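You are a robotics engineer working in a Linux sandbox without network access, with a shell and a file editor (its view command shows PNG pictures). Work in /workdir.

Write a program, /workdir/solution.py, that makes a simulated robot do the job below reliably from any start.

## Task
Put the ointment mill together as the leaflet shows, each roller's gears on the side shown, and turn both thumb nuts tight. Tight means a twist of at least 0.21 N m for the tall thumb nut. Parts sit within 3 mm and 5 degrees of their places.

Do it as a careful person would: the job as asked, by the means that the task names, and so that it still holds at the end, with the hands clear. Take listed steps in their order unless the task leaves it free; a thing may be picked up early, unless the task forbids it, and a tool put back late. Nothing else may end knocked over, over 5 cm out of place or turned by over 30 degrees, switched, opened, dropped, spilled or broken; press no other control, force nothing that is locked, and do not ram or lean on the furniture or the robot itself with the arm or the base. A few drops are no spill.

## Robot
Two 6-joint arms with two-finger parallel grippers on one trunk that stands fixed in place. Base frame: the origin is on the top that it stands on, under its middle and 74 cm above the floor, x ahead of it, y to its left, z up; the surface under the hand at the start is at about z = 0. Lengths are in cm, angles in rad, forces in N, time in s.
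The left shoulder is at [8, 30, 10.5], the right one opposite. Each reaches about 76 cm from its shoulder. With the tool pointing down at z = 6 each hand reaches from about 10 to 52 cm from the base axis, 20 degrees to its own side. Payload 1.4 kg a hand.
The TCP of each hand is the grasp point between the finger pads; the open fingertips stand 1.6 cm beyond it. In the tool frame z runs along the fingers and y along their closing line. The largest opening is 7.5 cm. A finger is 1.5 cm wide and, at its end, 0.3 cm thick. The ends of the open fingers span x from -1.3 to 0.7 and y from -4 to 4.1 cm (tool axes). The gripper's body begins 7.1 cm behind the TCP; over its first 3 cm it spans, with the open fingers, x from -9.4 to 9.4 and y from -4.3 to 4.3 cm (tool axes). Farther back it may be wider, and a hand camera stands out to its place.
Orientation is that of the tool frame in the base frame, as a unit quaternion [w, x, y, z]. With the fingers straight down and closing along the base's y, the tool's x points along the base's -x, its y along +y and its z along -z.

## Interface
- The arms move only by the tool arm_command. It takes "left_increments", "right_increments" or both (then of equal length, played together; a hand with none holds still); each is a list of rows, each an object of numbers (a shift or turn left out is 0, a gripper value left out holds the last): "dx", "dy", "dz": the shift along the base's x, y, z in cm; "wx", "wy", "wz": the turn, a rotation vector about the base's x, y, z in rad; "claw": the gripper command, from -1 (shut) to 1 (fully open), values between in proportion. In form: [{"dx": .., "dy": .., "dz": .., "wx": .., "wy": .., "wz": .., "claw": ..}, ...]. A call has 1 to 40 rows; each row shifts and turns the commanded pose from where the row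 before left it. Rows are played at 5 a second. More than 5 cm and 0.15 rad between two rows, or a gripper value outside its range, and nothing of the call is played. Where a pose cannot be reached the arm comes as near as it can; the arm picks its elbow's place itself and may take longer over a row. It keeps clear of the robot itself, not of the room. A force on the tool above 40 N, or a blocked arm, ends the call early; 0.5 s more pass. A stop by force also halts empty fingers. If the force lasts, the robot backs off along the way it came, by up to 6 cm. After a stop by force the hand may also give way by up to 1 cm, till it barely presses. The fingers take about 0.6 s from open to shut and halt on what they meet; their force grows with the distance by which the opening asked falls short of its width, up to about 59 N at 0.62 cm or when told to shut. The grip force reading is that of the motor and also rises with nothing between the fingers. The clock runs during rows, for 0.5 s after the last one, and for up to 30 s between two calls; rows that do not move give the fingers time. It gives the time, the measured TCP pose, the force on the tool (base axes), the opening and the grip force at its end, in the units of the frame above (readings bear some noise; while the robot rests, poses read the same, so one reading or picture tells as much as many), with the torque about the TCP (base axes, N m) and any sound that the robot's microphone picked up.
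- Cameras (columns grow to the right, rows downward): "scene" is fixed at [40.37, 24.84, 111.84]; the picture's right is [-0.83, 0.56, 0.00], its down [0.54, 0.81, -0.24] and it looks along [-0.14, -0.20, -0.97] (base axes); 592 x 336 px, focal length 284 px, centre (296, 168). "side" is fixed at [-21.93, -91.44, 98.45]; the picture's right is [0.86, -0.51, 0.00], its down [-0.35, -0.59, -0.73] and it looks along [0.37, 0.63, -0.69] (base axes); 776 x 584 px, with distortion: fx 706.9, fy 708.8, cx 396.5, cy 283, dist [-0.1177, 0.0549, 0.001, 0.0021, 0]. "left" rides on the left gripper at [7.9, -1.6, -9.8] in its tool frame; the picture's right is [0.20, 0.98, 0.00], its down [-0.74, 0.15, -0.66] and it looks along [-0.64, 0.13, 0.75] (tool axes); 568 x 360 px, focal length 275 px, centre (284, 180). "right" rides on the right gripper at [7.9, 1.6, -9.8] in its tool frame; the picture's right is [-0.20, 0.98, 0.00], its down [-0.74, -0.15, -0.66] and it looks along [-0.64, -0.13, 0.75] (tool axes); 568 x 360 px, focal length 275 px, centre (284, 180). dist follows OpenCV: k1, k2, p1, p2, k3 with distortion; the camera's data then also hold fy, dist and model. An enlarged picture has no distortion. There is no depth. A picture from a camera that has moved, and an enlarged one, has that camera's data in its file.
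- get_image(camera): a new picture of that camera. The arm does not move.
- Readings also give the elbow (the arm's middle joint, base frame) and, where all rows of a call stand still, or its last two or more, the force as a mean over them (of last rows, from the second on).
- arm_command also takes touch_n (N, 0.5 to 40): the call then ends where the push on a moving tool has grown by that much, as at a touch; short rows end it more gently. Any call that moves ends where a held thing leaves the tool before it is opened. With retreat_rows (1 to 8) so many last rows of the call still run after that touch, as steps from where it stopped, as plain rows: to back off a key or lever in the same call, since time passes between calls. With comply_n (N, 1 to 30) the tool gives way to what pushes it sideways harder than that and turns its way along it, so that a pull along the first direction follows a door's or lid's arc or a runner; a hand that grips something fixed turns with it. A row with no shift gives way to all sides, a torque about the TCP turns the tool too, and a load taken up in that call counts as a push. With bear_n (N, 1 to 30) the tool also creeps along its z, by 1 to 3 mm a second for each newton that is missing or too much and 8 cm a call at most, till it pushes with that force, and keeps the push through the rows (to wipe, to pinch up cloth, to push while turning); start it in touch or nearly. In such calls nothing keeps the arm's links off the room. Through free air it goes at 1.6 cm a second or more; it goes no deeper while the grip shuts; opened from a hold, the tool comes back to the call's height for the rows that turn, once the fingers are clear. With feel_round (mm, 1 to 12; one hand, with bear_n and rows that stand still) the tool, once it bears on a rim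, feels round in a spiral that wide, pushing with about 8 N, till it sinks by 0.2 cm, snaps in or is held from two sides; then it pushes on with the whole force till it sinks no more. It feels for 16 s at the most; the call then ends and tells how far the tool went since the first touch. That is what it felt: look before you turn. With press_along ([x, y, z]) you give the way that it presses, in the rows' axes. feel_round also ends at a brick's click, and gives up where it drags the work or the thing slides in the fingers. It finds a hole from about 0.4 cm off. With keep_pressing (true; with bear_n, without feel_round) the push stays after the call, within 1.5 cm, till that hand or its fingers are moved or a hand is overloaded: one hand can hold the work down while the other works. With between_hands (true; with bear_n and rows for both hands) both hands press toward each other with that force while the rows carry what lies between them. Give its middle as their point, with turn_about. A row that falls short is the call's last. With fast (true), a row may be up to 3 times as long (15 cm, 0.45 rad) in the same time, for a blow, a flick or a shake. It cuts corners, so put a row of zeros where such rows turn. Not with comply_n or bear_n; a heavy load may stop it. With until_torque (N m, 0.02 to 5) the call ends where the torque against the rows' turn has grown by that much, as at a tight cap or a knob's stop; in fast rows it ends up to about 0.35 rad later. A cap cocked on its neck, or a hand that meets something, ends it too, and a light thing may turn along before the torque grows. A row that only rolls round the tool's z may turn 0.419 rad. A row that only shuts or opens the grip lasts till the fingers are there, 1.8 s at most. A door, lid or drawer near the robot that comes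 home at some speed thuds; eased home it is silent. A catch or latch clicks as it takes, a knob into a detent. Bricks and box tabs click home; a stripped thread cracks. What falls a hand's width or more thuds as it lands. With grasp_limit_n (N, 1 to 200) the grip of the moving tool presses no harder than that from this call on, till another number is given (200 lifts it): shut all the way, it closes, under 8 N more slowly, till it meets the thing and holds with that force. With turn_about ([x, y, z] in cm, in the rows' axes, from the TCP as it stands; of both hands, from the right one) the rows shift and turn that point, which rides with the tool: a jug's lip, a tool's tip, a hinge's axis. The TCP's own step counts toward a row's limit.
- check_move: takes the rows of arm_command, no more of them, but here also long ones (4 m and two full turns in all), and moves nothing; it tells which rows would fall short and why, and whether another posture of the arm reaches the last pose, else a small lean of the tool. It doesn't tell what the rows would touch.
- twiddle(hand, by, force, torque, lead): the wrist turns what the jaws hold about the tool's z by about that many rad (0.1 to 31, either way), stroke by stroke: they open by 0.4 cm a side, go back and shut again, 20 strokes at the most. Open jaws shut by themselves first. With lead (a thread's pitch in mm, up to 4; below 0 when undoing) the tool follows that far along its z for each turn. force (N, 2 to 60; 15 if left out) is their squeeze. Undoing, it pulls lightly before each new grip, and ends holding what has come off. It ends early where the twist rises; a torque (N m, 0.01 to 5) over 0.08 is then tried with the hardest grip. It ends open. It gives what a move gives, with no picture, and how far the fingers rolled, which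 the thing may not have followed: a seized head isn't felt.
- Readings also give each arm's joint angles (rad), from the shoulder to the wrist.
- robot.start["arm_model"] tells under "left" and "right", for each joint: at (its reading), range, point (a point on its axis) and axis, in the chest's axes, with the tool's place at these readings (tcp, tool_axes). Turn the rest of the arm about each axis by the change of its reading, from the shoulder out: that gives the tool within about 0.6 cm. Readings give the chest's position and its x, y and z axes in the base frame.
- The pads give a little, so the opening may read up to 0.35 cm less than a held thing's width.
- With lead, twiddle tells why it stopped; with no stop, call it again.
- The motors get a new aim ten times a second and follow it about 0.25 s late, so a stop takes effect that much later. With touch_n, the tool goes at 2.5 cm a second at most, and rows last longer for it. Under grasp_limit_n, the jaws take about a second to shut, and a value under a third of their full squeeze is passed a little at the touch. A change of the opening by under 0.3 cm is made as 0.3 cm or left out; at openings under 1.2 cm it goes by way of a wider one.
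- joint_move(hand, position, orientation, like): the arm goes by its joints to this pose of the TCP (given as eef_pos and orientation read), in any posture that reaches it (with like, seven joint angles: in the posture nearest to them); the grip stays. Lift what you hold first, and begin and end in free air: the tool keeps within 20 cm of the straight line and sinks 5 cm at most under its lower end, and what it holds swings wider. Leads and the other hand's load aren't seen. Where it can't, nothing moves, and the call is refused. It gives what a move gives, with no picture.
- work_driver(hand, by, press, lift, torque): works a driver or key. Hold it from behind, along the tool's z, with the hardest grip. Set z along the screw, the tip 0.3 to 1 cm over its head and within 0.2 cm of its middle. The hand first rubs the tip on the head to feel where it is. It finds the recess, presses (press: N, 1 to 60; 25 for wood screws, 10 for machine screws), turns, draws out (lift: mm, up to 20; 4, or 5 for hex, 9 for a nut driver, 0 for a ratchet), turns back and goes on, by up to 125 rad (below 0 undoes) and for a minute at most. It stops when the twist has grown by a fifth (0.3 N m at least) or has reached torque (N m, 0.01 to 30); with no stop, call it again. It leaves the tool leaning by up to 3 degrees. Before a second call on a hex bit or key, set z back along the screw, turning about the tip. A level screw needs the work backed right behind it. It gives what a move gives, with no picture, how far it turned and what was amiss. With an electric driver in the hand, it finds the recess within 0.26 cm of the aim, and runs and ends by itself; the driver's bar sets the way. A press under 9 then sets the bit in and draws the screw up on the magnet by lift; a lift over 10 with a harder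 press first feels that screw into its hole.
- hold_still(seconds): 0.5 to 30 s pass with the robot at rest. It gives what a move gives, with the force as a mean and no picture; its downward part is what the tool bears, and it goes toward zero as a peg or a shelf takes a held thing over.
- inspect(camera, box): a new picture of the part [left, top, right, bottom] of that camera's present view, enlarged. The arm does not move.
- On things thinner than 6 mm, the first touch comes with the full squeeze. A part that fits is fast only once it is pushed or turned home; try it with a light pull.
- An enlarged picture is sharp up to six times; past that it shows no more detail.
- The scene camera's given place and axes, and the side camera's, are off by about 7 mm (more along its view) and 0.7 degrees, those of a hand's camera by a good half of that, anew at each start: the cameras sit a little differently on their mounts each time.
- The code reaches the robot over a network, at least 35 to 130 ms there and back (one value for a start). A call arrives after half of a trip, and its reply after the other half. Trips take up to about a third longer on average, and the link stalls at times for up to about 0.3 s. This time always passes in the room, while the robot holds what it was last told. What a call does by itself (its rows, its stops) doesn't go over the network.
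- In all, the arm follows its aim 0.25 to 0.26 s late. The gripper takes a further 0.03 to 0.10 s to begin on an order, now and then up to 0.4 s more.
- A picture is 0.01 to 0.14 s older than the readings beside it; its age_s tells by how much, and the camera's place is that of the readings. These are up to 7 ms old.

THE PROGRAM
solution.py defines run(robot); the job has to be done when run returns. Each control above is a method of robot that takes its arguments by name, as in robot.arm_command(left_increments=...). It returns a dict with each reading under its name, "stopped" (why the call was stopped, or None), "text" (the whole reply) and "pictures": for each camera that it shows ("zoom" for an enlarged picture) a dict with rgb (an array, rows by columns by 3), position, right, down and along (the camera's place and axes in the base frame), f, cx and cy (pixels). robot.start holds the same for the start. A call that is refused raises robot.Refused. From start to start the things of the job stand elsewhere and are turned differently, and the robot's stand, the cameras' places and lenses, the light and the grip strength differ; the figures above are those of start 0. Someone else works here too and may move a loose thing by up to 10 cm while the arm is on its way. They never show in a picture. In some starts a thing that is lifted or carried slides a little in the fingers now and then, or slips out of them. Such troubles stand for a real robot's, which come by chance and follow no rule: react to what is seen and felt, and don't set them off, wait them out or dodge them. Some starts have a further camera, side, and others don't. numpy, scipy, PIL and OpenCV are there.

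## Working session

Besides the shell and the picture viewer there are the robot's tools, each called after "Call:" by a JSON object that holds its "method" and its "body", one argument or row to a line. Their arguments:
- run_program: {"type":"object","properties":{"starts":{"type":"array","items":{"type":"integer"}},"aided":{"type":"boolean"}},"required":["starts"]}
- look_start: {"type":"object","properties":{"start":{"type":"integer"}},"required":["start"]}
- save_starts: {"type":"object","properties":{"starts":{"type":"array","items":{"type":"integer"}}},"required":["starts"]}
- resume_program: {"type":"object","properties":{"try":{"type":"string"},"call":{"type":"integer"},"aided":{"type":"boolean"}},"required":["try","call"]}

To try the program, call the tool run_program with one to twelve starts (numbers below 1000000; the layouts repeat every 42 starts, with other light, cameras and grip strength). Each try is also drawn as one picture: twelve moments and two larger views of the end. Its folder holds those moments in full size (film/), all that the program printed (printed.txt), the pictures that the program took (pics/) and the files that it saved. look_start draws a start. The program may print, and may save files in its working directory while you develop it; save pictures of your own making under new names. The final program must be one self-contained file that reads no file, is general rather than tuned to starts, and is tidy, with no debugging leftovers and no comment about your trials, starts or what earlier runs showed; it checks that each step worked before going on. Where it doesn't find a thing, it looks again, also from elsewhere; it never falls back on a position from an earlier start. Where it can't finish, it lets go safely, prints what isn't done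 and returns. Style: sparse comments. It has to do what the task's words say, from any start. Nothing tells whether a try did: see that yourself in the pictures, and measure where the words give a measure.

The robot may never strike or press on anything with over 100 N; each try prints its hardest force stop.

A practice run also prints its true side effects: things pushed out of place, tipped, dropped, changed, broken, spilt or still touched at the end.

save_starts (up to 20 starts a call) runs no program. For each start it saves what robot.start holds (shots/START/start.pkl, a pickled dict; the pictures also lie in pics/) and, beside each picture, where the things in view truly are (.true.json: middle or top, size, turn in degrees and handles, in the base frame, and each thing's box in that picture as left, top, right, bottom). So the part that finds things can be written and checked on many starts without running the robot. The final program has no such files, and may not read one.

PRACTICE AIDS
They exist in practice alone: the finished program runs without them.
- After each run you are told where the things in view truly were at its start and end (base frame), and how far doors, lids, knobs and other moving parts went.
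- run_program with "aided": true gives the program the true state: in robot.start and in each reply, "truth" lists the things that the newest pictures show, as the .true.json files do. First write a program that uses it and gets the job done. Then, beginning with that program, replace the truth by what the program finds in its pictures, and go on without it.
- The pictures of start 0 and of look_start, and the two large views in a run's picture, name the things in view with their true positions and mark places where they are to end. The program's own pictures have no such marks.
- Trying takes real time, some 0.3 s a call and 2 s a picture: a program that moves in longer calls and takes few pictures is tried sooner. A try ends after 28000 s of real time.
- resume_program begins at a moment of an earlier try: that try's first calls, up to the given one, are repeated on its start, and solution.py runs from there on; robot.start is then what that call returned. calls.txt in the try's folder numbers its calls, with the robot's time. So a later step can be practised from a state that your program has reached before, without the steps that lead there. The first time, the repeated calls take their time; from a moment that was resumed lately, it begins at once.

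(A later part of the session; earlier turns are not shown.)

```bash
cd /workdir; cat src/f_bench.py
```

```text
# ---------------------------------------------------------------- the bench: what is where, and ways round it

FIXTURES = Model([drum((0, 0), 6.5, 2, 0, 8), box((-12, 3.5), (-3.5, 3.5), (0, 60))]
                 + [box((2, 10), (19.5 * s, 40.5 * s), (0, 1)) for s in BOTH] + [drum((6, 30 * s), 5, 2, 0, 13) for s in BOTH])
KEEP_OUT = Model(FIXTURES.solids + [box((1.7, 10.3), (18.7 * s, 41.3 * s), (0, 6.3)) for s in BOTH])
WALL_X, ARM_BERTH, OWN_BERTH = 69.5, 4.0, 0.5
WORK_AREA = Model([box((7, 66), (-68, 68), (0, 1))])
LEVERS = np.array([40, 40, 35, 25, 20, 15])


class Thing:
    def __init__(self, kind, T):
        self.kind, self.model, self.T = kind, kind.model, T
        self.fitted = False


def lump(x, y, turn, half, height):
    """Something unknown that has to be kept clear of."""
    return Thing(Kind("other thing", Model([box(*np.outer(half, BOTH), (0, height))]), None), shift(x, y) @ rz(turn))


@functools.lru_cache(None)
def landmark(frame, *parts):
    return joined([(thing.model, inv(frame.T) @ thing.T) for thing in (frame, *parts)])


class Bench:
    def __init__(self, robot):
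        self.robot = robot
        self.arms = [Arm(robot, "left", 1), Arm(robot, "right", -1)]
        self.things, self.known, self.frame, self.plan = [], [], None, None
        self.scene_shift = np.eye(4)
        self.table_colours = {}

    @property
    def wall(self):
        """How far ahead there is room for sure: the leaflet stands before the wall."""
        return max([WALL_X] + [apply(t.T, t.model.corners)[:, 0].max() - 1 for t in self.things if t.kind is LEAFLET])

    def besides(self, *ignored):
        return [thing for thing in self.things if thing not in ignored]

    def forget(self, thing):
        self.known = [other for other in self.known if other is not thing]

    def other(self, arm):
        return self.arms[arm is self.arms[0]]

    def clearance(self, arm, q, opening=None, ignored=None, coarse=False):
        """The least room round the arm, for each row of joint angles. The coarse check also takes in the load."""
        hand = arm.hand[0] if opening is None else hand_model(arm.side, round(opening, 1))[0]
        points = hand.skin[::3 if coarse else 1]
        spare = np.minimum(0.07 * norm(points[:, ::2] - (0, 1.6), axis=1), 0.7)
        if coarse and arm.load:
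            load = apply(arm.hold, arm.load.model.skin[::2])
            points, spare = np.vstack([points, load]), np.r_[spare, np.zeros(len(load))]
        frames = arm.links(q)
        P = np.hstack([apply(frames[3], points)] + [apply(T, link.skin[::12]) for link, T in zip(LINKS[1:], frames[1:])])
        spare = np.r_[spare, np.zeros(P.shape[1] - len(spare))]
        room = np.minimum(P[..., 2], self.wall - P[..., 0])
        upper = LINKS[0].distance(apply(inv(frames[0]), P[:, :len(points)]).reshape(-1, 3), 0).reshape(len(P), -1)
        room[:, :len(points)] = np.minimum(room[:, :len(points)], upper - OWN_BERTH)
        P, room = P.reshape(-1, 3), room.ravel()
        other = self.other(arm)
        obstacles = [(t.model, t.T, 0) for t in self.besides(ignored, arm.load)] + [(KEEP_OUT, np.eye(4), OWN_BERTH)]
        for model, T, berth in obstacles + [(*part, ARM_BERTH) for part in other.body(other.q if coarse else other.stance())]:
            corners = apply(T, model.corners)
            near = np.flatnonzero(P[:, 2] < corners[:, 2].max() + 3 + berth)
            near = near[((P[near] > corners.min(0) - 3 - berth) & (P[near] < corners.max(0) + 3 + berth)).all(1)]
            if len(near):
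                room[near] = np.minimum(room[near], model.distance(apply(inv(T), P[near]), 3 + berth) - berth)
        return np.minimum((room.reshape(len(q), -1) - spare).min(1), 2.3)

    def route(self, arm, goal, berth=2.0):
        """Rows of joint angles that lead to the goal, clear of everything and well over the table."""
        ends = np.array([arm.q, goal])
        at_ends, tips = self.clearance(arm, ends, coarse=True), arm.fk(ends)[:, :3, 3]
        low = apply(arm.hold, arm.load.model.corners) if arm.load else np.array([(0, y, 1.6) for y in (-4, 4)])
        floors = apply(arm.fk(ends), low)[..., 2].min(1)

        def free(q):
            T = arm.fk(q)
            away = norm(T[:, None, :3, 3] - tips, axis=2)
            fine = (arm.reserve(q) > min(0, arm.reserve(ends).min()) - 0.01) & (T[:, 2, 3] < 48)
            fine &= apply(T, low)[..., 2].min(1) > np.minimum((floors - 0.3 + 0.5 * away).min(1), 8)
            if fine.any():
                needed = np.minimum((at_ends - 0.25 + 0.1 * berth * away[fine]).min(1), berth)
                fine[fine] = self.clearance(arm, q[fine], coarse=True) > needed
            return fine

        def rows(corners):
            marks, stops = np.r_[0, np.cumsum(norm(np.diff(corners, axis=0) * LEVERS, axis=1))], [0.0]
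            while stops[-1] < marks[-1] or len(stops) < 2:
                stops.append(stops[-1] + min(3.2, 0.9 + 0.35 * min(stops[-1], marks[-1] - stops[-1])))
            return np.array([np.interp(stops[1:], marks, angles) for angles in corners.T]).T

        @functools.lru_cache(None)
        def snags(a, b):
            q = rows(nodes[[a, b]])
            return q[~free(q)]

        if free(rows(ends)).all():
            return rows(ends)
        nodes = ends[0] + rng.uniform(-0.25, 1.25, (700, 1)).clip(0, 1) * (goal - ends[0])
        sizes = rng.uniform(0.1, 1.3, (700, 1))
        nodes += sizes * rng.normal((0, -0.25, -0.3, 0, 0, 0), (0.2, 0.35, 0.35, 0.3, 0.25, 0.4), (700, 6))
        above = rng.normal(0, 1.5, (100, 3)) + rng.uniform(2, 16, (100, 1)) * EZ
        nodes[:100] = arm.reach(shift(*above.T) @ arm.fk(np.tile(ends, (50, 1))))
        nodes = np.vstack([ends, nodes[free(nodes)]])
        lengths = norm((nodes[:, None] - nodes) * LEVERS, axis=2) + 1e-6
        costs = lengths ** 1.15 + 2
        for _ in range(120):
            onward, chain = dijkstra(costs, indices=1, return_predecessors=True)[1], [0]
            while chain[-1] != 1:
                chain.append(onward[chain[-1]])
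            blocked = next((pair for pair in zip(chain, chain[1:]) if len(snags(*pair))), None)
            if not blocked:
                short = [0]
                while short[-1] != 1:
                    short.append(next(node for node in chain[::-1] if not len(snags(short[-1], node))))
                return rows(nodes[short])
            squares = (((nodes - snags(*blocked)[len(snags(*blocked)) // 2]) * LEVERS) ** 2).sum(1)
            along = (squares - squares[:, None]) / (2 * lengths) + lengths / 2
            costs += 40 * np.exp((along ** 2 - squares - (along - along.clip(0, lengths)) ** 2) / 30)
            costs[blocked[::-1]] = 1e6
        if berth < 0.8:
            raise Trouble(f"the {arm.name} arm finds no free way")
        return self.route(arm, goal, 0.6 * berth)

    def travel(self, arm, goal):
        if not self.other(arm).load:
            self.stand(self.other(arm))
        arm.follow(self.route(arm, goal))
        arm.renew_aim()

    def stand(self, arm, stance=0):
        goal = arm.stance(stance)
        if abs(goal - arm.q).max() > 0.1:
            arm.correction = np.eye(4)
            arm.follow(self.route(arm, goal))
            arm.jump(goal)

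    # ------------------------------------------------------------ looking from above

    def photograph(self, plan):
        """Adds to the plan what the scene camera now sees of the table and the plan still lacks."""
        picture = self.robot.start["pictures"]["scene"]
        whole = View(picture["rgb"], self.scene_shift @ camera_pose(picture), picture["f"], (picture["cx"], picture["cy"]))
        plan = plan or Plan(whole.eye)
        wanted = ~plan.seen & ~plan.shade([(FIXTURES, np.eye(4))] + [part for arm in self.arms for part in arm.body(arm.q)], 9)
        ground = plan.ground(np.argwhere(wanted[::8, ::8])[:, ::-1] * 8.0)
        uv = whole.project(ground[(ground[:, 0] > 5) & (ground[:, 0] < 73) & (abs(ground[:, 1]) < 75)])
        uv = uv[((uv > 1) & (uv < whole.size - 1)).all(1)]
        tile = whole.size / max(1.0, plan.f / whole.f)
        for centre in np.unique(uv // (tile - 2), axis=0) * (tile - 2) + tile / 2 - 1:
            corner = np.clip(centre - tile / 2, 0, whole.size - tile - 0.01)
            zoom = self.robot.inspect(camera="scene", box=np.r_[corner, corner + tile].clip(0).tolist())["pictures"]["zoom"]
            plan.paste(View(zoom["rgb"], whole.camera, zoom["f"], (zoom["cx"], zoom["cy"])), wanted)
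        middle = np.s_[100:500:4, 250:950:4]
        plan.table_colour = np.median(plan.rgb[middle][plan.seen[middle]], axis=0)
        return plan

    def identify(self, plan):
        """Finds all that stands on the table, and gives the kinds that are missing or doubtful."""
        self.things = list(self.known)
        fitted = [thing for thing in self.known if thing.fitted]
        for stand in (thing for thing in self.known if thing.kind in (FRAME, RACK)):
            T = plan.refit(stand.model, stand.T, 5, [(t.model, t.T, 0) for t in fitted]).T
            if norm(apply(T - stand.T, stand.model.corners), axis=1).max() > 1:
                for thing in fitted * (stand is self.frame) + [stand]:
                    thing.T = T @ inv(stand.T) @ thing.T
        missing = [FRAME, LEAFLET, RACK, *LOOSE]
        for thing in self.things:
            missing.remove(thing.kind)
        missing = [kind for kind in missing if not self.spot(plan, kind, 1.1)]
        for kind in missing:
            if kind.colour not in ("pale", "blue"):
                self.spot(plan, kind, 0.95)
        self.frame = next((t for t in self.things if t.kind is FRAME), None)
        explained = plan.colours["bare"] | plan.shade([(t.model, t.T) for t in self.things], 8)
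        strange = ~grown(explained | ~plan.seen | ~plan.table, 8)
        for contour in cv2.findContours(np.uint8(strange), cv2.RETR_EXTERNAL, cv2.CHAIN_APPROX_SIMPLE)[0]:
            centre, size, angle = cv2.minAreaRect(np.float32(plan.ground(contour[:, 0])[:, :2]))
            half = np.array(size) / 2 + 1
            if half.max() < 12:
                self.things.append(lump(*centre, np.radians(angle), half, min(14, 2.5 * half.min())))
        return missing

    def spot(self, plan, kind, least):
        """Adds a thing of this kind if the plan shows one with at least that merit."""
        covers = [(t.model, t.T, 0) for t in self.things]
        T = self.in_rack(plan, kind) if kind in ROLLERS else None
        if T is None:
            taken = [(RACK_BAY if kind is NUT and t.kind is RACK else t.model, t.T) for t in self.things]
            T = plan.find(FULL_RACK if kind is RACK else kind, plan.shade(taken, 3), covers, least)
        if T is not None:
            on_rack = any(t.kind is RACK and t.model.depth(apply(inv(t.T) @ T, [0.15 * EZ]))[0] > 0 for t in self.things)
            self.things.append(Thing(kind, shift(z=0.45 * on_rack) @ T))
        return T is not None

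    def in_rack(self, plan, kind):
        racks = [(FULL_RACK.model, t.T, 0) for t in self.things if t.kind is RACK]
        places = [T @ cradle @ rz(way) for _, T, _ in racks for cradle in CRADLES for way in HALVES]
        shares = [max(plan.painted(kind, T @ shift(x), racks) for x in (-0.6, -0.3, 0, 0.3, 0.6)) for T in places]
        return places[np.argmax(shares)] if places and max(shares) > 0.62 else None

    def survey(self, thorough):
        """Looks the table over, moving the arms to uncover what they hide."""
        plan, stances = None, (0, 0)
        for _ in range(4):
            for arm, stance in zip(self.arms, stances):
                self.stand(arm, stance)
            self.plan = plan = self.photograph(plan)
            missing = self.identify(plan)
            hidden = plan.silhouette(WORK_AREA, np.eye(4)) & ~plan.seen & ~plan.shade([(FIXTURES, np.eye(4))], 9)
            shades = [[hidden & plan.shade(arm.body(arm.stance(i)), 9) for i in range(len(STANCES))] for arm in self.arms]
            before, stances = stances, tuple(np.sum(shades, axis=(2, 3)).argmin(1))
            gain = (hidden & ~shades[0][stances[0]] & ~shades[1][stances[1]]).sum() * Plan.CELL ** 2
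            if stances == before or gain < (1 if missing else 15) or not (missing or thorough):
                break
        return missing

    # ------------------------------------------------------------ looking from the hands

    def look(self, arm):
        arm.rest()
        picture = self.robot.get_image(camera=arm.name)["pictures"][arm.name]
        view = View(picture["rgb"], arm.tool @ arm.mount, picture["f"], (picture["cx"], picture["cy"]))
        view.fingers = view.silhouette(arm.hand[1], arm.tool)
        ground = view.ground(np.stack(np.meshgrid(*(np.arange(8.0, n, 16) for n in view.size)), -1).reshape(-1, 2))
        ground = ground[self.plan.shows(ground) & self.plan.at(self.plan.colours["bare"], self.plan.project(ground))]
        ground = ground[view.shows(ground, self.covers(arm))]
        if len(ground) > 15:
            self.table_colours[arm] = np.median(view.at(view.rgb, view.project(ground)), axis=0)
        view.table_colour = self.table_colours.get(arm, self.plan.table_colour)
        return view

    def covers(self, arm, *ignored):
        hands = [(arm.hand[1], arm.tool, 0.2)] + [(a.hand[0], a.tool, 0.7) for a in self.arms if a.load and a is not arm]
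        load = [(arm.load.model, arm.tool @ arm.hold, 0.15)] if arm.load and arm.load not in ignored else []
        near = [t for t in self.besides(arm.load, *ignored) if norm(t.T[:2, 3] - arm.tool[:2, 3]) < 30 and t.kind.colour]
        return hands + load + [(t.model, t.T, 0.0) for t in near]

    def viewpoints(self, arm, target, near, far):
        """Joint angles at which the hand's camera has the target clear of the fingers."""
        def some(lo, hi):
            return rng.uniform(lo, hi, 3000)

        camera = (shift(*target) @ rz(some(-PI, PI)) @ rx(PI + some(0, 0.8)) @ shift(z=-some(near, far))
                  @ rz(some(-PI, PI)) @ ry(some(-0.2, 0.2)) @ rx(-0.27))
        q = arm.ik(camera @ inv(arm.mount))
        q = q[(arm.reserve(q) > 0.08) & (abs(q[:, 4]) < 0.9) & (q[:, 3] > -0.3)][:120]
        return q[self.clearance(arm, q, coarse=True) > 2] if len(q) else q

    def calibrate(self):
        """Finds the joints' offsets, the cameras' seats and the frame's place from views of the frame."""
        start, middle = self.frame.T, shift(*FRAME.model.middle)
        mounts, sights, tips = [arm.mount for arm in self.arms], [], []
        spread = np.r_[1.5, 1.5, 0.015, 2 * ([0.02] * 3 + [0.05] * 3 + [0.3] * 3 + [0.006] * 3)]

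        def misfit(x):
            self.frame.T = start @ shift(x[0], x[1]) @ rz(x[2])
            for arm, mount, own in zip(self.arms, mounts, x[3:].reshape(2, 12)):
                arm.offset, arm.mount = own[:6], mount @ nudge(own[6:])
            gaps = [gap(self.frame.T @ middle, arm.fk(read + arm.offset) @ arm.mount @ seen @ middle)
                    for arm, read, seen in sights]
            gaps += [gap(np.eye(4), arm.mount @ seen) * ([3] * 3 + [0.2] * 3) for arm, seen in tips]
            return np.r_[x / spread / 3, (np.array(gaps) / ([0.25] * 3 + [0.012] * 3)).ravel()]

        def solve():
            misfit(least_squares(misfit, np.zeros(27), x_scale=spread, loss="soft_l1").x)

        for arm in self.arms:
            self.stand(self.other(arm))
            places = self.viewpoints(arm, apply(start, (0, 0, 5)), 20, 36)
            heights = lowest(arm.hand[0], arm.fk(places))
            visited, brightest = [], 0
            for _ in range(11):
                novelty = norm((places[:, None] - visited) * (2, 2, 2, 1.5, 1.5, 0.6), axis=2).min(1) if visited else heights
                best = np.argmax(novelty * (heights > (18 if len(visited) > 1 else 20)))
                self.travel(arm, places[best])
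                heights[best] = 0
                view, covers = self.look(arm), self.covers(arm, self.frame)
                loose = 1.0 if len(visited) < 2 else 0.3
                guess = view.search(FRAME.model, self.frame.T @ rz(np.linspace(-0.12, 0.12, 5) * loose), 6 * loose, covers)[0]
                T, share, _ = view.fit(FRAME.model, guess, [2] * 3 + [0.08] * 3, covers, reaches=(14, 12, 10, 7, 5, 4, 3, 3))
                if share > 0.48:
                    visited.append(arm.q)
                    sights.append((arm, arm.read, inv(view.camera) @ T))
                    solve()
                brightest = np.maximum(brightest, view.rgb)
                if len(visited) == 6:
                    break
            if len(visited) < 4:
                raise Trouble(f"the {arm.name} hand's camera does not make out the frame")
            view, ends = View(brightest, arm.mount, view.f, view.centre), Model(fingers(arm.opening, 2), step=0.08)
            T, share, _ = view.fit(ends, np.eye(4), [0.5] * 3 + [0.004] * 3, start=view.search(ends, [np.eye(4)], 0.8)[0])
            if share > 0.25:
                tips.append((arm, inv(arm.mount) @ T))
                solve()
        self.scene_shift = shift(*self.frame.T[:2, 3] - start[:2, 3])
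        for thing in self.besides(self.frame):
            thing.T = self.scene_shift @ thing.T
        self.known = [thing for thing in self.things if thing.kind in (FRAME, LEAFLET, RACK)]

    def locate(self, arm, thing, reach):
        """Measures where a thing stands, near where it was last seen. Tells whether it stands much as was thought."""
        view, covers, kind, before = self.look(arm), self.covers(arm, thing), thing.kind, thing.T
        if kind is PAN and norm(before[:3, 3] - apply(self.frame.T, POCKET)) < 1:  # the walls that hide it also mark its place
            self.anchor(arm, view)
            return True
        found = (view.recognise if reach > 2 else view.seek)(kind, before, reach, covers)
        if found.share < (0.5 if reach < 1 or view.painted(kind, found.T, covers) > 0.35 else 0.68):
            self.forget(thing)
            raise Trouble(f"the {kind.name} is not where it was seen")
        thing.T, giver, turned = found.T, self.other(arm), norm(gap(before, found.T)[3:]) > 0.5
        if turned and giver.load is thing:
            giver.hold = giver.hold @ rz(PI)
        return not turned and norm(apply(found.T - before, kind.model.corners), axis=1).max() < 3

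    def inspect_load(self, arm, view):
        """Measures how the load sits in the fingers, and tells whether it was made out."""
        model, covers, prior = arm.load.model, self.covers(arm, arm.load), arm.tool @ arm.hold
        if not arm.loaded:
            raise Trouble(f"the {arm.load.kind.name} slipped from the fingers")
        pads = arm.tool @ shift(z=1)
        steady = view.fit(model, prior, (0.06, 0.04, 0.06, 0.01, 0.03, 0.01), covers, prior, pads, (5, 4, 3, 3))
        if steady.count < 20:
            return True
        slip, rounds = (1.0, 6) if steady.share > 0.58 else (2.2, 40)
        spread = (0.5 * slip, 0.1, 0.5 * slip, 0.03, 0.12 * slip, 0.03)
        guesses = view.search(model, pads @ ry(np.arange(-0.2 * slip, 0.21 * slip, 0.1)) @ inv(pads) @ prior, slip, covers)[:3]
        slid = view.best_fit(model, prior, spread, covers, [prior, *guesses], pads, rounds, 0.35 * slip, arm.load.kind)
        needed = max(steady.share + 0.07, 0.4 + 6 / np.clip(slid.count, 1, 120))
        found = slid if slid.share > needed and slid.count > max(0.7 * steady.count, 35) else steady
        if found.share > 0.4:
            arm.hold = inv(arm.tool) @ found.T
        return found.share > 0.4 or found.count < 40

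    def anchor(self, arm, view):
        """Corrects the arm's place by where its camera sees the frame and the parts that sit snugly on it."""
        def near(guess):
            moved = [(other, at if growth else guess @ inv(T) @ at, growth) for other, at, growth in covers]
            return view.best_fit(model, guess, [0.4] * 3 + [0.012] * 3, moved, [guess, *view.search(model, [guess], 1, moved)])

        parts = [self.frame] + [t for t in self.things if t.fitted and t.kind in (BAR, HOPPER)]
        model, covers, T = landmark(*parts), self.covers(arm, *parts), self.frame.T
        found = near(T)
        if found.share < 0.68:
            depths = shift(*np.outer(unit(apply(T, model.middle) - view.eye), np.linspace(-2.4, 2.4, 9))) @ T
            rivals = [match for match in map(near, view.search(model, depths, 3, covers)) if match.count > 80]
            found = max([found, *rivals], key=lambda match: match.share + 0.07 * (match is found))
        if found.share > 0.57 and found.count > 50:
            correction = T @ inv(found.T)
            arm.correction, view.camera = correction @ arm.correction, correction @ view.camera

    def overviews(self, arm, target, near, far):
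        """Views of a place on the mill from up to three sides."""
        places = sorted(self.viewpoints(arm, target, near, far), key=lambda q: -(arm.fk(q) @ arm.mount)[2, 3])
        for place in places[:12:4]:
            self.travel(arm, place)
            yield self.look(arm)

    def hunt(self, thing):
        """Looks for a thing that has fallen on the mill or against it, round where it was last held."""
        kind, model, middle = thing.kind, thing.model, apply(thing.T, thing.model.middle)
        P = np.vstack([apply(t.T, t.model.skin) for t in self.known])
        places = rng.normal(middle[:2], 3, (2500, 2))
        levels = [P[norm(P[:, :2] - place, axis=1) < 0.4 * model.radius + 0.6, 2].max(initial=1) - 1 for place in places]
        rests, ways = rng.choice(kind.rests, 2500), rng.normal(0, (0.2, 0.2, 3 if kind is NUT else 0.4), (2500, 3)).T
        heading = np.arctan2(thing.T[1, 0], thing.T[0, 0])
        turned = rx(ways[0]) @ ry(ways[1]) @ rz(ways[2] + heading) @ rests @ shift(*-model.middle)
        poses = shift(*places.T, levels - lowest(model, turned)) @ turned
        self.things.append(lump(*middle[:2], 0, [model.radius + 2] * 2, max(levels) + 4))
        arm, sights = self.arms[int(middle[1] < 0)], []
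        with contextlib.suppress(Trouble):
            for view in self.overviews(arm, np.r_[middle[:2], np.median(levels)], 22, 32):
                self.anchor(arm, view)
                sights.append((view, self.covers(arm, *(t for t in self.besides(*self.known) if t.kind is kind))))
        self.things.pop()
        found = []
        for first, (view, covers) in enumerate(sights):
            view.mute(kind, covers)
            for T in view.search(model, poses[first::len(sights)], 3.5)[:15]:
                for other, hidden in (sights * 3)[first:][:2 * len(sights)]:
                    T = other.fit(model, T, [0.7] * 3 + [0.15] * 3, hidden).T
                _, shares, counts = zip(*(other.fit(model, T, [0.15] * 3 + [0.02] * 3, hidden) for other, hidden in sights))
                paint = np.mean([other.painted(kind, T, hidden) for other, hidden in sights]) if kind in (BAR, NUT) else 1
                if paint > 0.42 and max(t.model.depth(apply(inv(t.T) @ T, model.skin)).max() for t in self.known) < 0.45:
                    found.append((np.dot(shares, counts) / (sum(counts) + 20), T))
        share, T = max(found, key=lambda entry: entry[0], default=(0, None))
        if share > 0.55:
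            thing.T = T
            twins = [t for t in self.besides(*self.known) if t.model.depth(apply(inv(t.T) @ T, model.skin)).max() > 0
                     and (t.kind is kind or not t.kind.colour)]
            self.things = self.besides(*twins) + [thing]
```

```bash
cd /workdir; cat src/g_job.py
```

```text
# ---------------------------------------------------------------- the job

LIFT, CANTS = np.array([0, 0, 4.5]), np.array([0, 0.2, -0.2, 0.38, -0.38])
NUT_START, NUT_HOME, NUT_OPENING = 13.7, 13.1, 5.15
FREE_TWIST, FULL_TWIST = 0.19, 0.48  # N m as read, of which about 0.12 is the joints' friction


class Seat:
    """A part's place on the frame. It is brought to `approach` and lined up by its key points over the gate: the
    height at which it meets the frame, and the one under which it has surely gone in. Seen farther aside or higher
    than its leeway, it is not in its place."""

    def __init__(self, kind, T, approach, gate, keys, tolerance, leeway=(0.5, 0.38)):
        self.kind, self.T, self.approach, self.gate = kind, T, np.array(approach), gate
        self.keys, self.tolerance, self.leeway = np.array(keys), np.array(tolerance), leeway


SEATS = [
    Seat(PAN, shift(*POCKET), (-0.5, 0, 12.4), (8.5, 7.5), [(-6, 0, 0), (6, 0, 0)], (0.11, 0.17), leeway=(0.26, 0.7)),
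    *(Seat(kind, shift(x, 0, AXLE) @ rz(-PI / 2), (0, 0, 8.3), (3.5, 2.6), [(-6.2, 0, 0), (6.2, 0, 0)], (0.15, 0.15))
      for kind, x in zip(ROLLERS, SLOTS)),
    *(Seat(BAR, shift(SLOTS[1], STUD_Y * s, WALL_TOP - 2.4), (0, 0, 6), (2.8, 2.0), [(2.1, 0, 2.4), (-1, 0, 2.4)], (0.12, 0.12))
      for s in BOTH),
    Seat(HOPPER, shift(STUD_X, 0, 10.7), (0, 0, 4.5), (1.6, 1.1), [(0, STUD_Y * s, 2) for s in BOTH], (0.12, 0.12)),
    *(Seat(NUT, shift(STUD_X, STUD_Y * s, NUT_START), (0, 0, 3), (0.6, 0.3), [(0, 0, 0)], (0.1, 0.1)) for s in BOTH),
    Seat(CHUTE, shift(-6.95, 0, FLOOR), (-1, 0, 4), (1.5, 0.9), [(-0.4, 6.4 * s, 0) for s in BOTH], (0.13, 0.13)),
]


def withdrawn(tool, distance=5.0):
    """The tool drawn back and up, in the plane of the fingers."""
    way = unit((tool[..., 2, :3] - EZ) * (1, 0, 1))
    return tool @ shift(*np.moveaxis(way * distance, -1, 0))


def from_above(tools):
    return tools[..., 2, 2] < -0.6


def fit_for_seating(kind):
    """The grips with which a part is put in: from above, and a nut's with its foot and the stud in the camera's sight."""
    return from_above(kind.grips) & ((kind.grips[:, 2, 0] < -0.1) | (kind is not NUT))


def crowding(giver):
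    """For each grip of the giver's load: how near it would bring the two hands."""
    P = apply(giver.hold @ giver.load.kind.grips, hand_model(-giver.side, 5.0)[0].skin)
    room = giver.hand[0].distance(P.reshape(-1, 3), 4).reshape(len(P), -1).min(1)
    return np.where(room > 1, 2 / room.clip(1, 4), np.inf)


def apart(poses, T):
    return norm((poses - T)[..., :2, 3], axis=-1)


def nearest(poses, T):
    """Which of the poses is turned most like T."""
    return norm(gap(poses, T)[:, 3:], axis=1).argmin()


class Job(Bench):
    def __init__(self, robot):
        super().__init__(robot)
        self.tried, self.placed, self.handled = {}, {}, None

    # ------------------------------------------------------------ choosing hands and grips

    def strain(self, arm, tools, straight, reserve):
        """How awkward these tool poses are, with a straight lift from them; endless where out of reach."""
        q = arm.ik(np.array([tools, shift(z=straight) @ tools]))
        left = arm.reserve(q).min(0)
        across = np.maximum(-arm.side * q[0, ..., 0] - 0.9, 0) * (arm.side * tools[..., 1, 3] < 0)
        cost = 0.15 / (0.1 + abs(left)) + 0.3 * q[0, ..., 4] ** 2 + 2 * (1 + tools[..., 2, 2]) + across
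        return np.where((left > reserve) & arm.allowed(q[0]), cost, np.inf)

    def grips(self, arm, thing, T, straight=1.0, reserve=0.03, cants=UPRIGHT):
        """For each grip of the thing at T: its least cost over the thing's symmetries and the fingers' cants,
        and the poses of the thing and of the tool that have it."""
        kind = thing.kind
        poses, cants = np.tile(T @ kind.turns, (len(cants), 1, 1)), np.repeat(cants, len(kind.turns), axis=0)
        tools = poses[:, None] @ kind.grips @ about((0, 0, 1), cants[:, None])
        costs = self.strain(arm, tools, straight, reserve) + 0.1 * norm(kind.grips[:, :2, 3], axis=1)
        costs += 6 * norm(rotvec(cants), axis=1, keepdims=True)
        hand = hand_model(arm.side, kind.widths[1] + kind.slack)[0]
        costs[(lowest(kind.model, tools @ inv(kind.grips)) < -0.9) | (lowest(hand, tools) < 0)] = np.inf
        for i, column in enumerate(costs.T):
            for fit in np.array_split(np.argsort(column)[:np.isfinite(column).sum()], [1, 6]):
                if len(fit) and np.argmin(column) in fit:
                    there, opening = tools[fit, i], kind.width(kind.grips[i]) + kind.slack
                    q = arm.reach(np.array([there, withdrawn(there, 2), withdrawn(there), shift(*LIFT / 2) @ there]))
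                    room = self.clearance(arm, q.reshape(-1, 6), opening, thing).reshape(4, -1).min(0)
                    fine = (room > 0) & ((arm.reserve(q) > -0.01) & arm.allowed(q)).all(0)
                    column[fit] += np.where(fine, 0.3 / (0.3 + abs(room)) - 1, np.inf)
        best = costs.argmin(0)
        return costs.min(0) + 1, poses[best], tools[best, range(len(best))]

    def spots(self, thing, lays):
        """Poses on bare table at which the thing could be set down in one of these ways."""
        P = np.c_[rng.uniform((11, -55), (55, 55), (2500, 2)), np.zeros(2500)]
        size = norm((thing.model.hi - thing.model.lo)[:2]) / 2
        edge = cv2.distanceTransform(np.uint8(self.plan.table & self.plan.seen), cv2.DIST_L2, 3) * Plan.CELL
        P = P[self.plan.at(edge, self.plan.project(P)) > size]
        for model, T, berth in [(t.model, t.T, 2.5) for t in self.besides(thing)] + [(KEEP_OUT, np.eye(4), 13 - size)]:
            P = P[model.distance(apply(inv(T), P + 0.5 * EZ), 20) > size + berth]
        places = shift(*P[:500].T) @ rz(rng.uniform(-PI, PI, len(P[:500])))
        return np.vstack([places @ lay for lay in lays])

    def next_move(self, thing, seat):
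        """The arm, its grip and what it does next: fit the thing, set it down to take it anew, or pass it on."""
        def both(*where, **options):
            return map(np.array, zip(*(self.grips(arm, thing, *where, **options) for arm in self.arms)))

        kind, held = thing.kind, any(arm.load for arm in self.arms)
        square = held or kind in ROLLERS or (kind is NUT and abs(thing.T[2, 2]) > 0.7)
        take, sources, tools = both(thing.T, cants=UPRIGHT if square else (rz if kind is NUT else rx)(CANTS))
        if np.isinf(take).all() and not held:
            take, sources, tools = both(thing.T, cants=np.vstack(rx(CANTS)[:, None] @ rz(CANTS)))
        for i, arm in enumerate(self.arms):
            if arm.load:
                take[i], take[1 - i] = np.inf, take[1 - i] + crowding(arm)
        give, goals, _ = both(self.frame.T @ seat.T, seat.gate[0] + 0.8, 0.05)
        give[:, ~fit_for_seating(kind)] = np.inf
        tried = self.tried.setdefault(seat, np.zeros(take.shape))
        take += 0.5 * tried + 0.3 * tried.sum(1, keepdims=True)
        costs, action = take + give, functools.partial(self.fit_in, seat)
        if kind is BAR and np.isinf(take[:, from_above(kind.grips)]).all():
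            costs, action = take, functools.partial(self.hold_out, dict(zip(self.arms, give.clip(0, 4))))
        elif np.isinf(costs).all() and np.isfinite(take).any():
            spots, action = self.spots(thing, kind.lays), self.put_down
            there = np.stack([self.strain(arm, spots[:, None] @ kind.grips, 1, 0.14) for arm in self.arms], 1)
            far = 0.01 * apart(spots, thing.T) + 0.02 * apart(spots, self.frame.T) + 1 - spots[:, 2, 2]
            rough = (take + there).min((1, 2)) + (there + give).min((1, 2)).clip(0, 50) + far
            for n in range(40):
                s = rough.argmin()
                rough[s] = np.inf
                rough += 4 * (spots[:, 2, :3] @ spots[s, 2, :3] > 0.99)  # other ways of lying get their turn
                here, poses, _ = both(spots[s], 1, 0.12)
                via = take + here + min((here + give).min(), 50) + far[s]
                if via.min() < costs.min():
                    costs, goals = via, poses
                if costs.min() < 50 and n > 2:
                    break
        if np.isinf(costs).all():
            raise Trouble(f"no hand can bring the {kind.name} from where it lies")
        best = np.unravel_index(costs.argmin(), costs.shape)
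        arm, thing.T = self.arms[best[0]], sources[best]
        tried[best] += 1
        return arm, inv(thing.T) @ tools[best], functools.partial(action, arm, goals[best])

    # ------------------------------------------------------------ taking and setting down

    def widest(self, arm, thing, grip):
        """How far the fingers have room to open round the thing."""
        q = arm.reach(np.array([withdrawn(thing.T @ grip, distance) for distance in (0, 2, 5)]))
        openings = np.linspace(min(thing.kind.width(grip) + 3.6, FULL_OPENING), thing.kind.width(grip) + thing.kind.slack, 3)
        return next((opening for opening in openings if self.clearance(arm, q, opening, thing).min() > 0.2), openings[-1])

    def pick(self, arm, thing, grip, reach):
        kind, opening = thing.kind, self.widest(arm, thing, grip)
        arm.claw(min(opening, arm.opening))
        self.travel(arm, arm.reach(withdrawn(thing.T @ grip)))
        arm.claw(opening)
        if not self.locate(arm, thing, reach):
            return False
        arm.line(withdrawn(thing.T @ grip, 3))
        if not self.locate(arm, thing, 1.5):
            return False
        arm.line(withdrawn(thing.T @ grip, 0.15))
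        self.locate(arm, thing, 0.7)
        arm.trim(thing.T @ grip, [(0, 0, TIP)], (0.18, 0.18, 0.13))
        arm.claw(0)
        if not arm.holds(kind, grip):
            arm.claw(kind.width(grip) + kind.slack)
            arm.line(withdrawn(arm.tool))
            raise Trouble(f"the fingers missed the {kind.name}")
        square = min(kind.grips, key=lambda option: norm(option - grip))
        self.forget(thing)
        self.handled = thing
        arm.load, arm.hold = thing, inv(square @ nudge(gap(thing.T @ square, arm.tool) * (1, 0, 1, 0, 1, 0)))
        if self.other(arm).load:
            self.let_go(self.other(arm))
        self.lift(arm)
        if not self.inspect_load(arm, self.look(arm)):
            raise Trouble(f"the {kind.name} sits wrongly in the fingers")
        return True

    def lift(self, arm):
        """Raises the load straight up, off the table or out of the frame."""
        corners = apply(inv(self.frame.T) @ arm.tool @ arm.hold, arm.load.model.corners)
        inside = abs(corners.mean(0)[:2] - (SLOTS[1], 0)).max() < 7
        rise = max(LIFT[2], inside * (WALL_TOP + 1.5 - corners[:, 2].min()))
        if corners[:, 2].min() < STUD_TOP + 1:
            arm.line(shift(z=rise) @ arm.tool)

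    def let_go(self, arm):
        thing = arm.load
        thing.T, arm.load = arm.tool @ arm.hold, None
        arm.claw(thing.kind.width(inv(arm.hold)) + thing.kind.slack)
        arm.line(withdrawn(arm.tool))

    def need_room(self, arm, T):
        q = arm.reach(T @ inv(arm.hold))
        if self.clearance(arm, q[None])[0] < -0.4 or norm(gap(arm.fk(q) @ arm.hold, T)[3:]) > 0.1:
            raise Trouble(f"the {arm.load.kind.name} has slid too far in the fingers")

    def put_down(self, arm, T):
        thing = arm.load
        self.travel(arm, arm.reach(shift(*LIFT) @ T @ inv(arm.hold)))
        self.inspect_load(arm, self.look(arm))
        self.need_room(arm, T)
        arm.line(shift(z=-0.3) @ T @ inv(arm.hold), 0.6)
        self.let_go(arm)
        thing.T = T
        self.locate(arm, thing, 1.5)

    def hold_out(self, onward, arm, _):
        """Holds the load where the other hand can take it by its top, with a grip whose onward cost is low."""
        thing, taker, angles = arm.load, self.other(arm), rng.uniform(-PI, PI, (3, 20000))
        poses = shift(*rng.uniform((22, -12, 24), (42, 12, 32), (20000, 3)).T) @ rz(angles[0]) @ ry(angles[1]) @ rz(angles[2])
        poses = poses[(self.strain(arm, poses @ inv(arm.hold), 3, 0.15) < 4) & (arm.side * poses[:, 1, 2] < 0)][:1000]
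        poses = poses[self.clearance(arm, arm.reach(poses @ inv(arm.hold)), coarse=True) > 2]
        tops = from_above(thing.kind.grips)
        costs = self.strain(taker, poses[:, None] @ thing.kind.grips[tops], 4, 0.2) + (crowding(arm) + onward[taker])[tops]
        costs = np.sort(costs)[:, :2].mean(1) + self.strain(arm, poses @ inv(arm.hold), 3, 0.15)
        self.travel(arm, arm.reach(poses[costs.argmin()] @ inv(arm.hold)))
        self.inspect_load(arm, self.look(arm))
        thing.T = arm.tool @ arm.hold

    # ------------------------------------------------------------ fitting

    def sight(self, arm):
        view = self.look(arm)
        self.anchor(arm, view)
        self.inspect_load(arm, view)

    def line_up(self, arm, seat, T):
        """Brings the load over the pose T, so that the shoulder alone lowers it there and a little farther."""
        for _ in range(4):
            goal, keys = T @ inv(arm.hold), apply(arm.hold, seat.keys)
            hover = arm.fk(arm.reach(shift(z=-0.3) @ goal) - arm.lowering(0.9))
            if norm(apply(arm.tool, keys) - apply(hover, keys), axis=1).max() > 0.9:
                arm.line(shift(z=0.2) @ hover)
            elif not arm.trim(hover, keys, (0.4, 0.4, 0.3)) + arm.trim(goal, keys, (*seat.tolerance, 0.2), coast=True):
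                return
            self.sight(arm)

    def offsets(self, arm, seat, T):
        return apply(arm.tool @ arm.hold - T, seat.keys)

    def height(self, arm, seat, T):
        return self.offsets(arm, seat, T)[:, 2].max()

    def work_down(self, arm, seat, T, level, patient=False):
        """Jiggles the load toward T while it sinks, and tells whether it got under the level."""
        drift = np.zeros(6)
        for size, press in ((0.7, 0.022), (1.1, 0.024), (1.1, 0.03), (1.1, 0.035), (1.1, 0.035)):
            if self.height(arm, seat, T) < level:
                break
            before = arm.tool[2, 3]
            step = arm.steer(shift(z=self.height(arm, seat, T)) @ T @ inv(arm.hold), apply(arm.hold, seat.keys))
            drift += 0.7 * step * (size > 1)
            arm.jiggle(step + drift, press, size)
            self.sight(arm)
            if size > 1 and arm.tool[2, 3] > before - 0.1 and not patient:
                break
        return self.height(arm, seat, T) < level

    def enter(self, arm, seat, T):
        """Gets the load through the gate, trying anew a little to the side where it stays caught."""
        top, through = seat.gate
        level = through
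        for attempt in range(8):
            self.need_room(arm, T)
            aside = shift(*0.9 * np.sqrt(attempt) * seat.tolerance * (np.cos(2.4 * attempt), np.sin(2.4 * attempt))) @ T
            self.line_up(arm, seat, shift(z=top) @ aside)
            arm.dip(self.height(arm, seat, T) - top + 0.7)
            self.sight(arm)
            level = np.clip(self.height(arm, seat, T) - top + through - 0.15, level, through + 0.2)
            if through < self.height(arm, seat, T) < top - 0.25:
                arm.dip(self.height(arm, seat, T) - through + 0.5)
                self.sight(arm)
            if self.work_down(arm, seat, aside, level) and norm(self.offsets(arm, seat, T).mean(0)[:2]) < 0.75:
                return
            arm.dip(self.height(arm, seat, T) - top - 0.7)
            self.sight(arm)
        raise Trouble(f"the {seat.kind.name} does not go in")

    def centre(self, arm, seat, T):
        """Sets the pan down in the middle of its play, and not on the lip in front of it."""
        for attempt in range(7):
            if attempt:
                arm.dip(self.height(arm, seat, T) - 0.8)
                self.sight(arm)
            self.line_up(arm, seat, shift(z=0.1) @ T)
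            arm.dip(self.height(arm, seat, T))
            self.sight(arm)
            off = self.offsets(arm, seat, T).mean(0)
            if norm(off[:2].clip(-0.25, 0.25) * (1.5, 0.6)) < 0.2 and off[2] < 0.15 + off[0] + 0.03 * attempt:
                break

    def fit_in(self, seat, arm, T):
        thing, entry = arm.load, shift(-0.5 * (seat.kind is PAN)) @ T
        self.travel(arm, arm.reach(shift(*seat.approach) @ T @ inv(arm.hold)))
        self.sight(arm)
        self.enter(arm, seat, entry)
        arm.line(shift(z=seat.kind is PAN) @ entry @ inv(arm.hold), 0.5)
        self.sight(arm)
        if seat.kind is PAN:
            self.centre(arm, seat, T)
        elif seat.kind is NUT:
            self.work_down(arm, seat, T, 0.1)
        else:
            self.work_down(arm, seat, T, 0.3, patient=True)
        self.let_go(arm)
        self.check(arm, thing, seat, T)

    def check(self, arm, thing, seat, T):
        """Sees whether the part sits in its place, and in doubt looks again from elsewhere."""
        sightings = []
        for view in itertools.chain([self.look(arm)], self.overviews(arm, apply(T, thing.model.middle), 19, 28)):
            self.anchor(arm, view)
            found = view.best_fit(thing.model, T, [0.3] * 3 + [0.05] * 3, self.covers(arm, thing), [T, thing.T])
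            if found.share > 0.57 and found.count > 25:
                sightings.append(found)
                poses, _, counts = map(np.array, zip(*sightings))
                off = np.average(apply(poses - T, seat.keys), 0, counts ** 2)
                spare = seat.leeway[0] - norm(off.mean(0)[:2])
                thing.fitted = spare > 0 and -0.6 < off[:, 2].max() < seat.leeway[1]
                if (thing.fitted and spare > 1.5 / np.sqrt(counts.sum())) or len(sightings) == 3:
                    break
        if not sightings:
            raise Trouble(f"the {thing.kind.name} is not in its place")
        thing.T = np.array(T if thing.fitted else sightings[-1].T)
        self.known.append(thing)

    def bring(self, seat):
        for _ in range(8):
            loose = [t for t in self.things if t.kind is seat.kind and not t.fitted]
            if not loose:
                raise Trouble(f"no {seat.kind.name} is to be seen")
            thing = self.handled if self.handled in loose else loose[0]
            arm, grip, carry_on = self.next_move(thing, seat)
            if self.pick(arm, thing, grip, 3 if self.tried[seat].sum() < 3 else 4.5):
                carry_on()
            if thing.fitted:
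                return thing
        raise Trouble(f"the {seat.kind.name} does not stay in its place")

    # ------------------------------------------------------------ screwing

    def stroke(self, arm, nut, grip):
        """The longest run of poses of the nut, turning clockwise, that the arm can follow with this grip."""
        poses = nut.T @ rz(-ALL_ROUND)
        q = arm.ik(np.array([poses, shift(z=1) @ poses]) @ grip)
        fine = (arm.reserve(q).min(0) > 0.03) & (self.clearance(arm, q[1], NUT_OPENING, nut) > 0.2)
        runs = [list(run) for good, run in itertools.groupby(np.tile(range(len(fine)), 2), fine.__getitem__) if good]
        return poses[max(runs, key=len, default=[])]

    def regrip(self, arm, nut, grip, turns):
        """Goes back over the nut to where a stroke begins, and takes hold of it."""
        back = turns[nearest(turns @ grip, arm.tool)::-1]
        arm.follow(arm.reach(np.array([*shift(z=1) @ back, shift(z=0.2) @ turns[0]]) @ grip))
        arm.renew_aim()
        view, covers = self.look(arm), self.covers(arm, nut)
        found = view.best_fit(NUT.model, nut.T, [0.25] * 3 + [0.01] * 3, covers, [nut.T])
        if found.share > 0.45:
            off = (found.T - nut.T)[:3, 3]
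            arm.correction = shift(*-0.4 * off[:2]) @ arm.correction
            turns[:, 2, 3] = nut.T[2, 3] = np.clip(nut.T[2, 3] + 0.6 * off[2], NUT_HOME + 0.1, NUT_START)
        arm.trim(turns[0] @ grip, [(0, 0, TIP)], (0.2, 0.2, 0.15))
        arm.claw(0)
        if not arm.holds(NUT, grip):
            if view.painted(NUT, nut.T, covers) < 0.5:
                nut.fitted = False
                self.forget(nut)
            raise Trouble("the fingers missed the thumb nut")

    def withstands(self, arm, nut):
        """Turns on in small steps while the nut resists, and tells whether it took the full twist."""
        for q in arm.reach(about(nut.T[:3, 3], rz(-np.arange(0.09, 0.7, 0.04))) @ arm.tool):
            arm.play([q - arm.offset + arm.sag(q)] * 2)
            if not FREE_TWIST < arm.moment[2] < FULL_TWIST:
                break
        return arm.moment[2] >= FULL_TWIST

    def tighten(self, nut):
        """Runs the nut down with a grip that slips before the thread is strained, till it withstands two grips in a row."""
        grip = NUT.grips[nearest(NUT.grips, ry(PI - 0.52))]
        turns, arm = max(((self.stroke(arm, nut, grip), arm) for arm in self.arms), key=lambda pair: len(pair[0]))
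        self.travel(arm, arm.reach(withdrawn(turns[len(turns) // 2] @ grip)))
        arm.claw(NUT_OPENING)
        self.anchor(arm, self.look(arm))
        arm.line(shift(z=1) @ turns[len(turns) // 2] @ grip)
        held = 0
        for _ in range(36):
            self.regrip(arm, nut, grip, turns[held * len(turns) // 3:])
            held = held + 1 if self.withstands(arm, nut) else 0
            ahead = ALL_ROUND[1:len(turns) - nearest(turns @ grip, arm.tool)]
            if len(ahead) and arm.moment[2] <= FREE_TWIST:
                with contextlib.suppress(Trouble):  # the fingers may slide off a nut that has come home
                    pressed = shift(z=-0.3 * np.minimum(ahead, 1)) @ about(nut.T[:3, 3], rz(-ahead))
                    arm.follow(arm.reach(pressed @ arm.tool), grasp_limit_n=30)
            if arm.moment[2] > FREE_TWIST:
                arm.play([arm.read])
            arm.claw(NUT_OPENING)
            if held == 2:
                break
        arm.line(withdrawn(arm.tool))
        if held < 2 or nut.T[2, 3] > NUT_HOME + 0.5:
            raise Trouble("the thumb nut does not screw down tight")

    # ------------------------------------------------------------ the whole

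    def free_hand(self, arm):
        """Sets down whatever the hand holds, level if it can and else as it hangs, and draws the hand back."""
        if arm.loaded:
            self.lift(arm)
            grip, hanging = inv(arm.hold), pose((arm.tool @ arm.hold)[:3, :3])
            for lays in (arm.load.kind.lays, [shift(z=-lowest(arm.load.model, hanging)) @ hanging]):
                spots = self.spots(arm.load, lays)
                costs = self.strain(arm, spots @ grip, LIFT[2], 0.05) + 0.03 * apart(spots, self.frame.T)
                costs[lowest(arm.hand[0], spots @ grip) < -0.3] = np.inf
                if np.isfinite(costs).any():
                    break
            spots = spots[np.argsort(costs - spots[:, 2, 2])[:min(60, np.isfinite(costs).sum())]]
            room = np.min([self.clearance(arm, arm.reach(withdrawn(spots @ grip, back))) for back in (0, 5)], axis=0)
            return self.put_down(arm, spots[np.argmax(room > min(0.4, room.max() - 0.05))])
        if arm.load:
            arm.load.T, arm.load = arm.tool @ arm.hold, None
        if arm.tool[2, 3] < 22:
            arm.claw(arm.opening + 1.5)
            arm.line(withdrawn(arm.tool, 3))

    def prepare(self):
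        for arm in self.arms:
            arm.jump(np.r_[arm.q[0], STANCES[0, 1:]])
        self.survey(thorough=True)
        if not self.frame:
            raise Trouble("the frame is not to be seen")
        self.calibrate()

    def install(self, seat):
        if seat not in self.placed or not self.placed[seat].fitted:
            self.placed[seat] = self.bring(seat)
        if seat.kind is NUT:
            self.tighten(self.placed[seat])

    def regroup(self, thorough):
        """Clears the hands and finds out anew where everything is."""
        for arm in self.arms:
            self.free_hand(arm)
        missing, lost = self.survey(thorough), self.handled
        if lost and lost not in self.known and (thorough or lost.kind in missing):
            self.hunt(lost)

    def persist(self, step, *arguments):
        for attempt in itertools.count():
            try:
                if attempt:
                    self.regroup(thorough=attempt > 1)
                return step(*arguments)
            except Exception:
                if attempt == 9:
                    raise


def run(robot):
    job, open_seats = Job(robot), list(SEATS)
    try:
        job.persist(job.prepare)
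        while open_seats:
            job.persist(job.install, open_seats[0])
            del open_seats[0]
        print("The mill is put together and both thumb nuts are tight.")
    except Exception as trouble:
        print(f"Gave up: {trouble}. Not done: {', '.join(seat.kind.name for seat in open_seats)}.")
    for step, arm in itertools.product((job.free_hand, job.stand), job.arms):
            step(arm)
```

```bash
cd /workdir; cp -r src dev/src_041; ./lg 041 347 | ./fl | tail -60; cat mk.sh; cat dev/ed.py
```

```text
#!/bin/bash
cd /workdir; cat src/*.py dev/harness.py dev/$1.py > solution.py; python3 -m py_compile solution.py
def sub(f,a,b,n=1):
    p='/workdir/'+('' if '/' in f else 'src/')+f; s=open(p).read()
    assert s.count(a)>=1,('missing',f,a[:70]); assert n==0 or s.count(a)==n,('many',s.count(a),f,a[:70])
    open(p,'w').write(s.replace(a,b))
def span(f,a,z,b):
    p='/workdir/'+('' if '/' in f else 'src/')+f; s=open(p).read(); assert s.count(a)==1,(s.count(a),f,a); i=s.index(a); j=s.index(z,i+1) if z else len(s)
    open(p,'w').write(s[:i]+b+s[j:])
```

```bash
cd /workdir; cat dev/t5.py; ls dev; cat tr; cat lg; cat fl
```

```text
exec(open('/workdir/dev/lib.py').read())
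from types import SimpleNamespace as NS
KEY={'frame':FRAME,'leaflet':LEAFLET,'rack':RACK,'red':RED,'yellow':YELLOW,'green':GREEN,'pan':PAN,'chute':CHUTE,'hopper':HOPPER,'bar':BAR,'nut':NUT}
def bench(s):
    j=Job(NS(start=pickle.load(open(f'/workdir/shots/{s}/start.pkl','rb'))))
    for t in truth(s):
        w=t['name'].split(); k=KEY.get(w[0] if w[-1]=='roller' else w[-1])
        if k: j.things.append(Thing(k,shift(*t['centre'][:2],3.9 if k in ROLLERS else 0)@rz(np.radians(t['yaw']+(0 if k in(RACK,*ROLLERS) else 90)))@shift(-k.model.middle[0])))
    j.frame=next(t for t in j.things if t.kind is FRAME); j.plan=Plan(np.array([30,0,120.])); j.plan.seen[:]=True; j.plan.table=j.plan.seen.copy(); j.plan.table[0]=False
    for a in j.arms: a.read=STANCES[0]*(a.side,1,1,1,1,1)
    return j
def fake(j):
    """plays the plan without a robot"""
    j.trace=''
    def go(a,q):
        o=j.other(a)
        if not o.load and abs(o.q-o.stance()).max()>.1:
            try: j.route(o,o.stance())
            except Trouble: j.trace+='Y'
            o.read=o.stance()
        try: j.route(a,q)
        except Trouble: j.trace+='X'
        a.read=q
    def pick(a,th,g,reach):
        go(a,a.reach(withdrawn(th.T@g))); a.opening=th.kind.width(g); o=j.other(a); g0=g; g=min(th.kind.grips,key=lambda x:norm(x-g))
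        a.read=a.reach(shift(*LIFT*(not o.load))@th.T@g0); a.load,a.hold=th,inv(g)
        if o.load: o.load=None; o.opening+=2; o.read=o.reach(withdrawn(o.tool))
        j.trace+='/'*round(norm(gap(g,g0)[3:])/.2)+a.name[0]; return True
    def down(a,T,up=LIFT):
        th,g=a.load,inv(a.hold); go(a,a.reach(shift(*up)@T@g)); a.load=None; th.T=T; a.opening+=th.kind.slack; a.read=a.reach(withdrawn(T@g))
        j.trace+=f"{np.degrees(np.arccos(-(T@g)[2,2])):.0f}"+'_'*int(T[2,2]<.9 and th.kind not in ROLLERS); return th
    def fit(seat,a,T): down(a,T,seat.approach).fitted=True
    def look(a): j.trace+='H'
    j.travel,j.pick,j.put_down,j.fit_in,j.look,j.inspect_load=go,pick,down,fit,look,lambda *a:1
    return j
def attempt(j,seat):
    j.trace=''
    try: j.bring(seat)
    except Trouble as e:
        j.trace+='FAIL'; th=next(t for t in j.things if t.kind is seat.kind and not t.fitted); th.T=j.frame.T@seat.T; th.fitted=True
        for a in j.arms: a.load=None; a.read=a.stance()
    return j.trace
if __name__=='__main__':
  for s in map(int,sys.argv[1:]):
    j=fake(bench(s)); t0=time.time()
    out=[seat.kind.name.split()[0 if seat.kind in ROLLERS else -1][:3]+':'+attempt(j,seat) for seat in SEATS]
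    print(s,j.frame.T[:2,3].round(),f'{time.time()-t0:.0f}s',' '.join(out),flush=True)
M0.pk
M1.pk
a1.py
a10.py
a11.py
a12.py
a13.py
a14.py
a15.py
a16.py
a17.py
a18.py
a19.py
a2.py
a20.py
a21.py
a3.py
a4.py
a5.py
a6.py
a7.py
a8.py
a9.py
anc2.pk
anc_025.pkl
anc_027.pkl
ba.py
ds.py
e1.py
e2.py
e3.py
e4.py
e5.py
e6.py
e7.py
e8.py
e9.py
e_.py
ed.py
eng.py
g1.py
g2.py
harness.py
he.pkl
he.py
he2.py
he3.py
he4.py
k0.py
kin0.py
lay.py
lib.py
m.png
m1.py
m2.png
m2.py
m321a.png
m321b.png
mont.py
n1.py
old_geom.py
p.py
panel0.png
panel1.png
pf.py
pf2.py
pf3.py
riv_bar.pkl
riv_nut.pkl
src_025
src_029
src_034
src_037
src_041
t1.py
t10.py
t11.py
t12.py
t13.py
t14.py
t15.py
t16.py
t17.py
t18.py
t19.py
t2.py
t20.py
t21.py
t22.py
t23.py
t24.py
t25.py
t26.py
t27.py
t28.py
t29.py
t3.py
t30.py
t31.py
t32.py
t4.py
t5.py
t6.py
t7.py
t8.py
t9.py
tt.py
v1.py
v2.py
v3.py
w1.py
w2.py
x1.py
x2.py
x3.py
x4.py
x5.py
x6.py
x7.py
x8.py
x9.py
#!/bin/bash
for d in /workdir/runs/$(printf %03d $1)_start${2:-*}; do echo -n "${d##*start}: "; grep -E "TROUBLE|KEY|STOPPED|EXC|CHECK .* False" $d/log.txt | sed 's/#[0-9]* / /; s/TROUBLE //; s/ looks.*//' | cut -c1-${W:-75} | uniq -c -f1 | sed 's/^ *1 //; s/^ *\([0-9]*\) \([0-9]\)/\1x \2/' | tr '\n' ';'; echo; done
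#!/bin/bash
# lg RUN START [from-regex] [grep -v regex]
sed -n "/${3:-CHECKPOINT 0}/,\$p" /workdir/runs/$(printf %03d $1)_start$2{,_*}/log.txt 2>/dev/null | grep -Ev "${4:-ZZZ}" | sed 's/ frame \[[^]]*\] -90//; s/ myaw / y/' | cut -c1-${W:-140}
#!/bin/bash
sed 's/mine-true.*//; s/err.*] w/w/; s/#[0-9]* / /' | awk '/fit v/{k=$3 $4; if(k==p){next}; p=k;print;next}{p="";print}'
```

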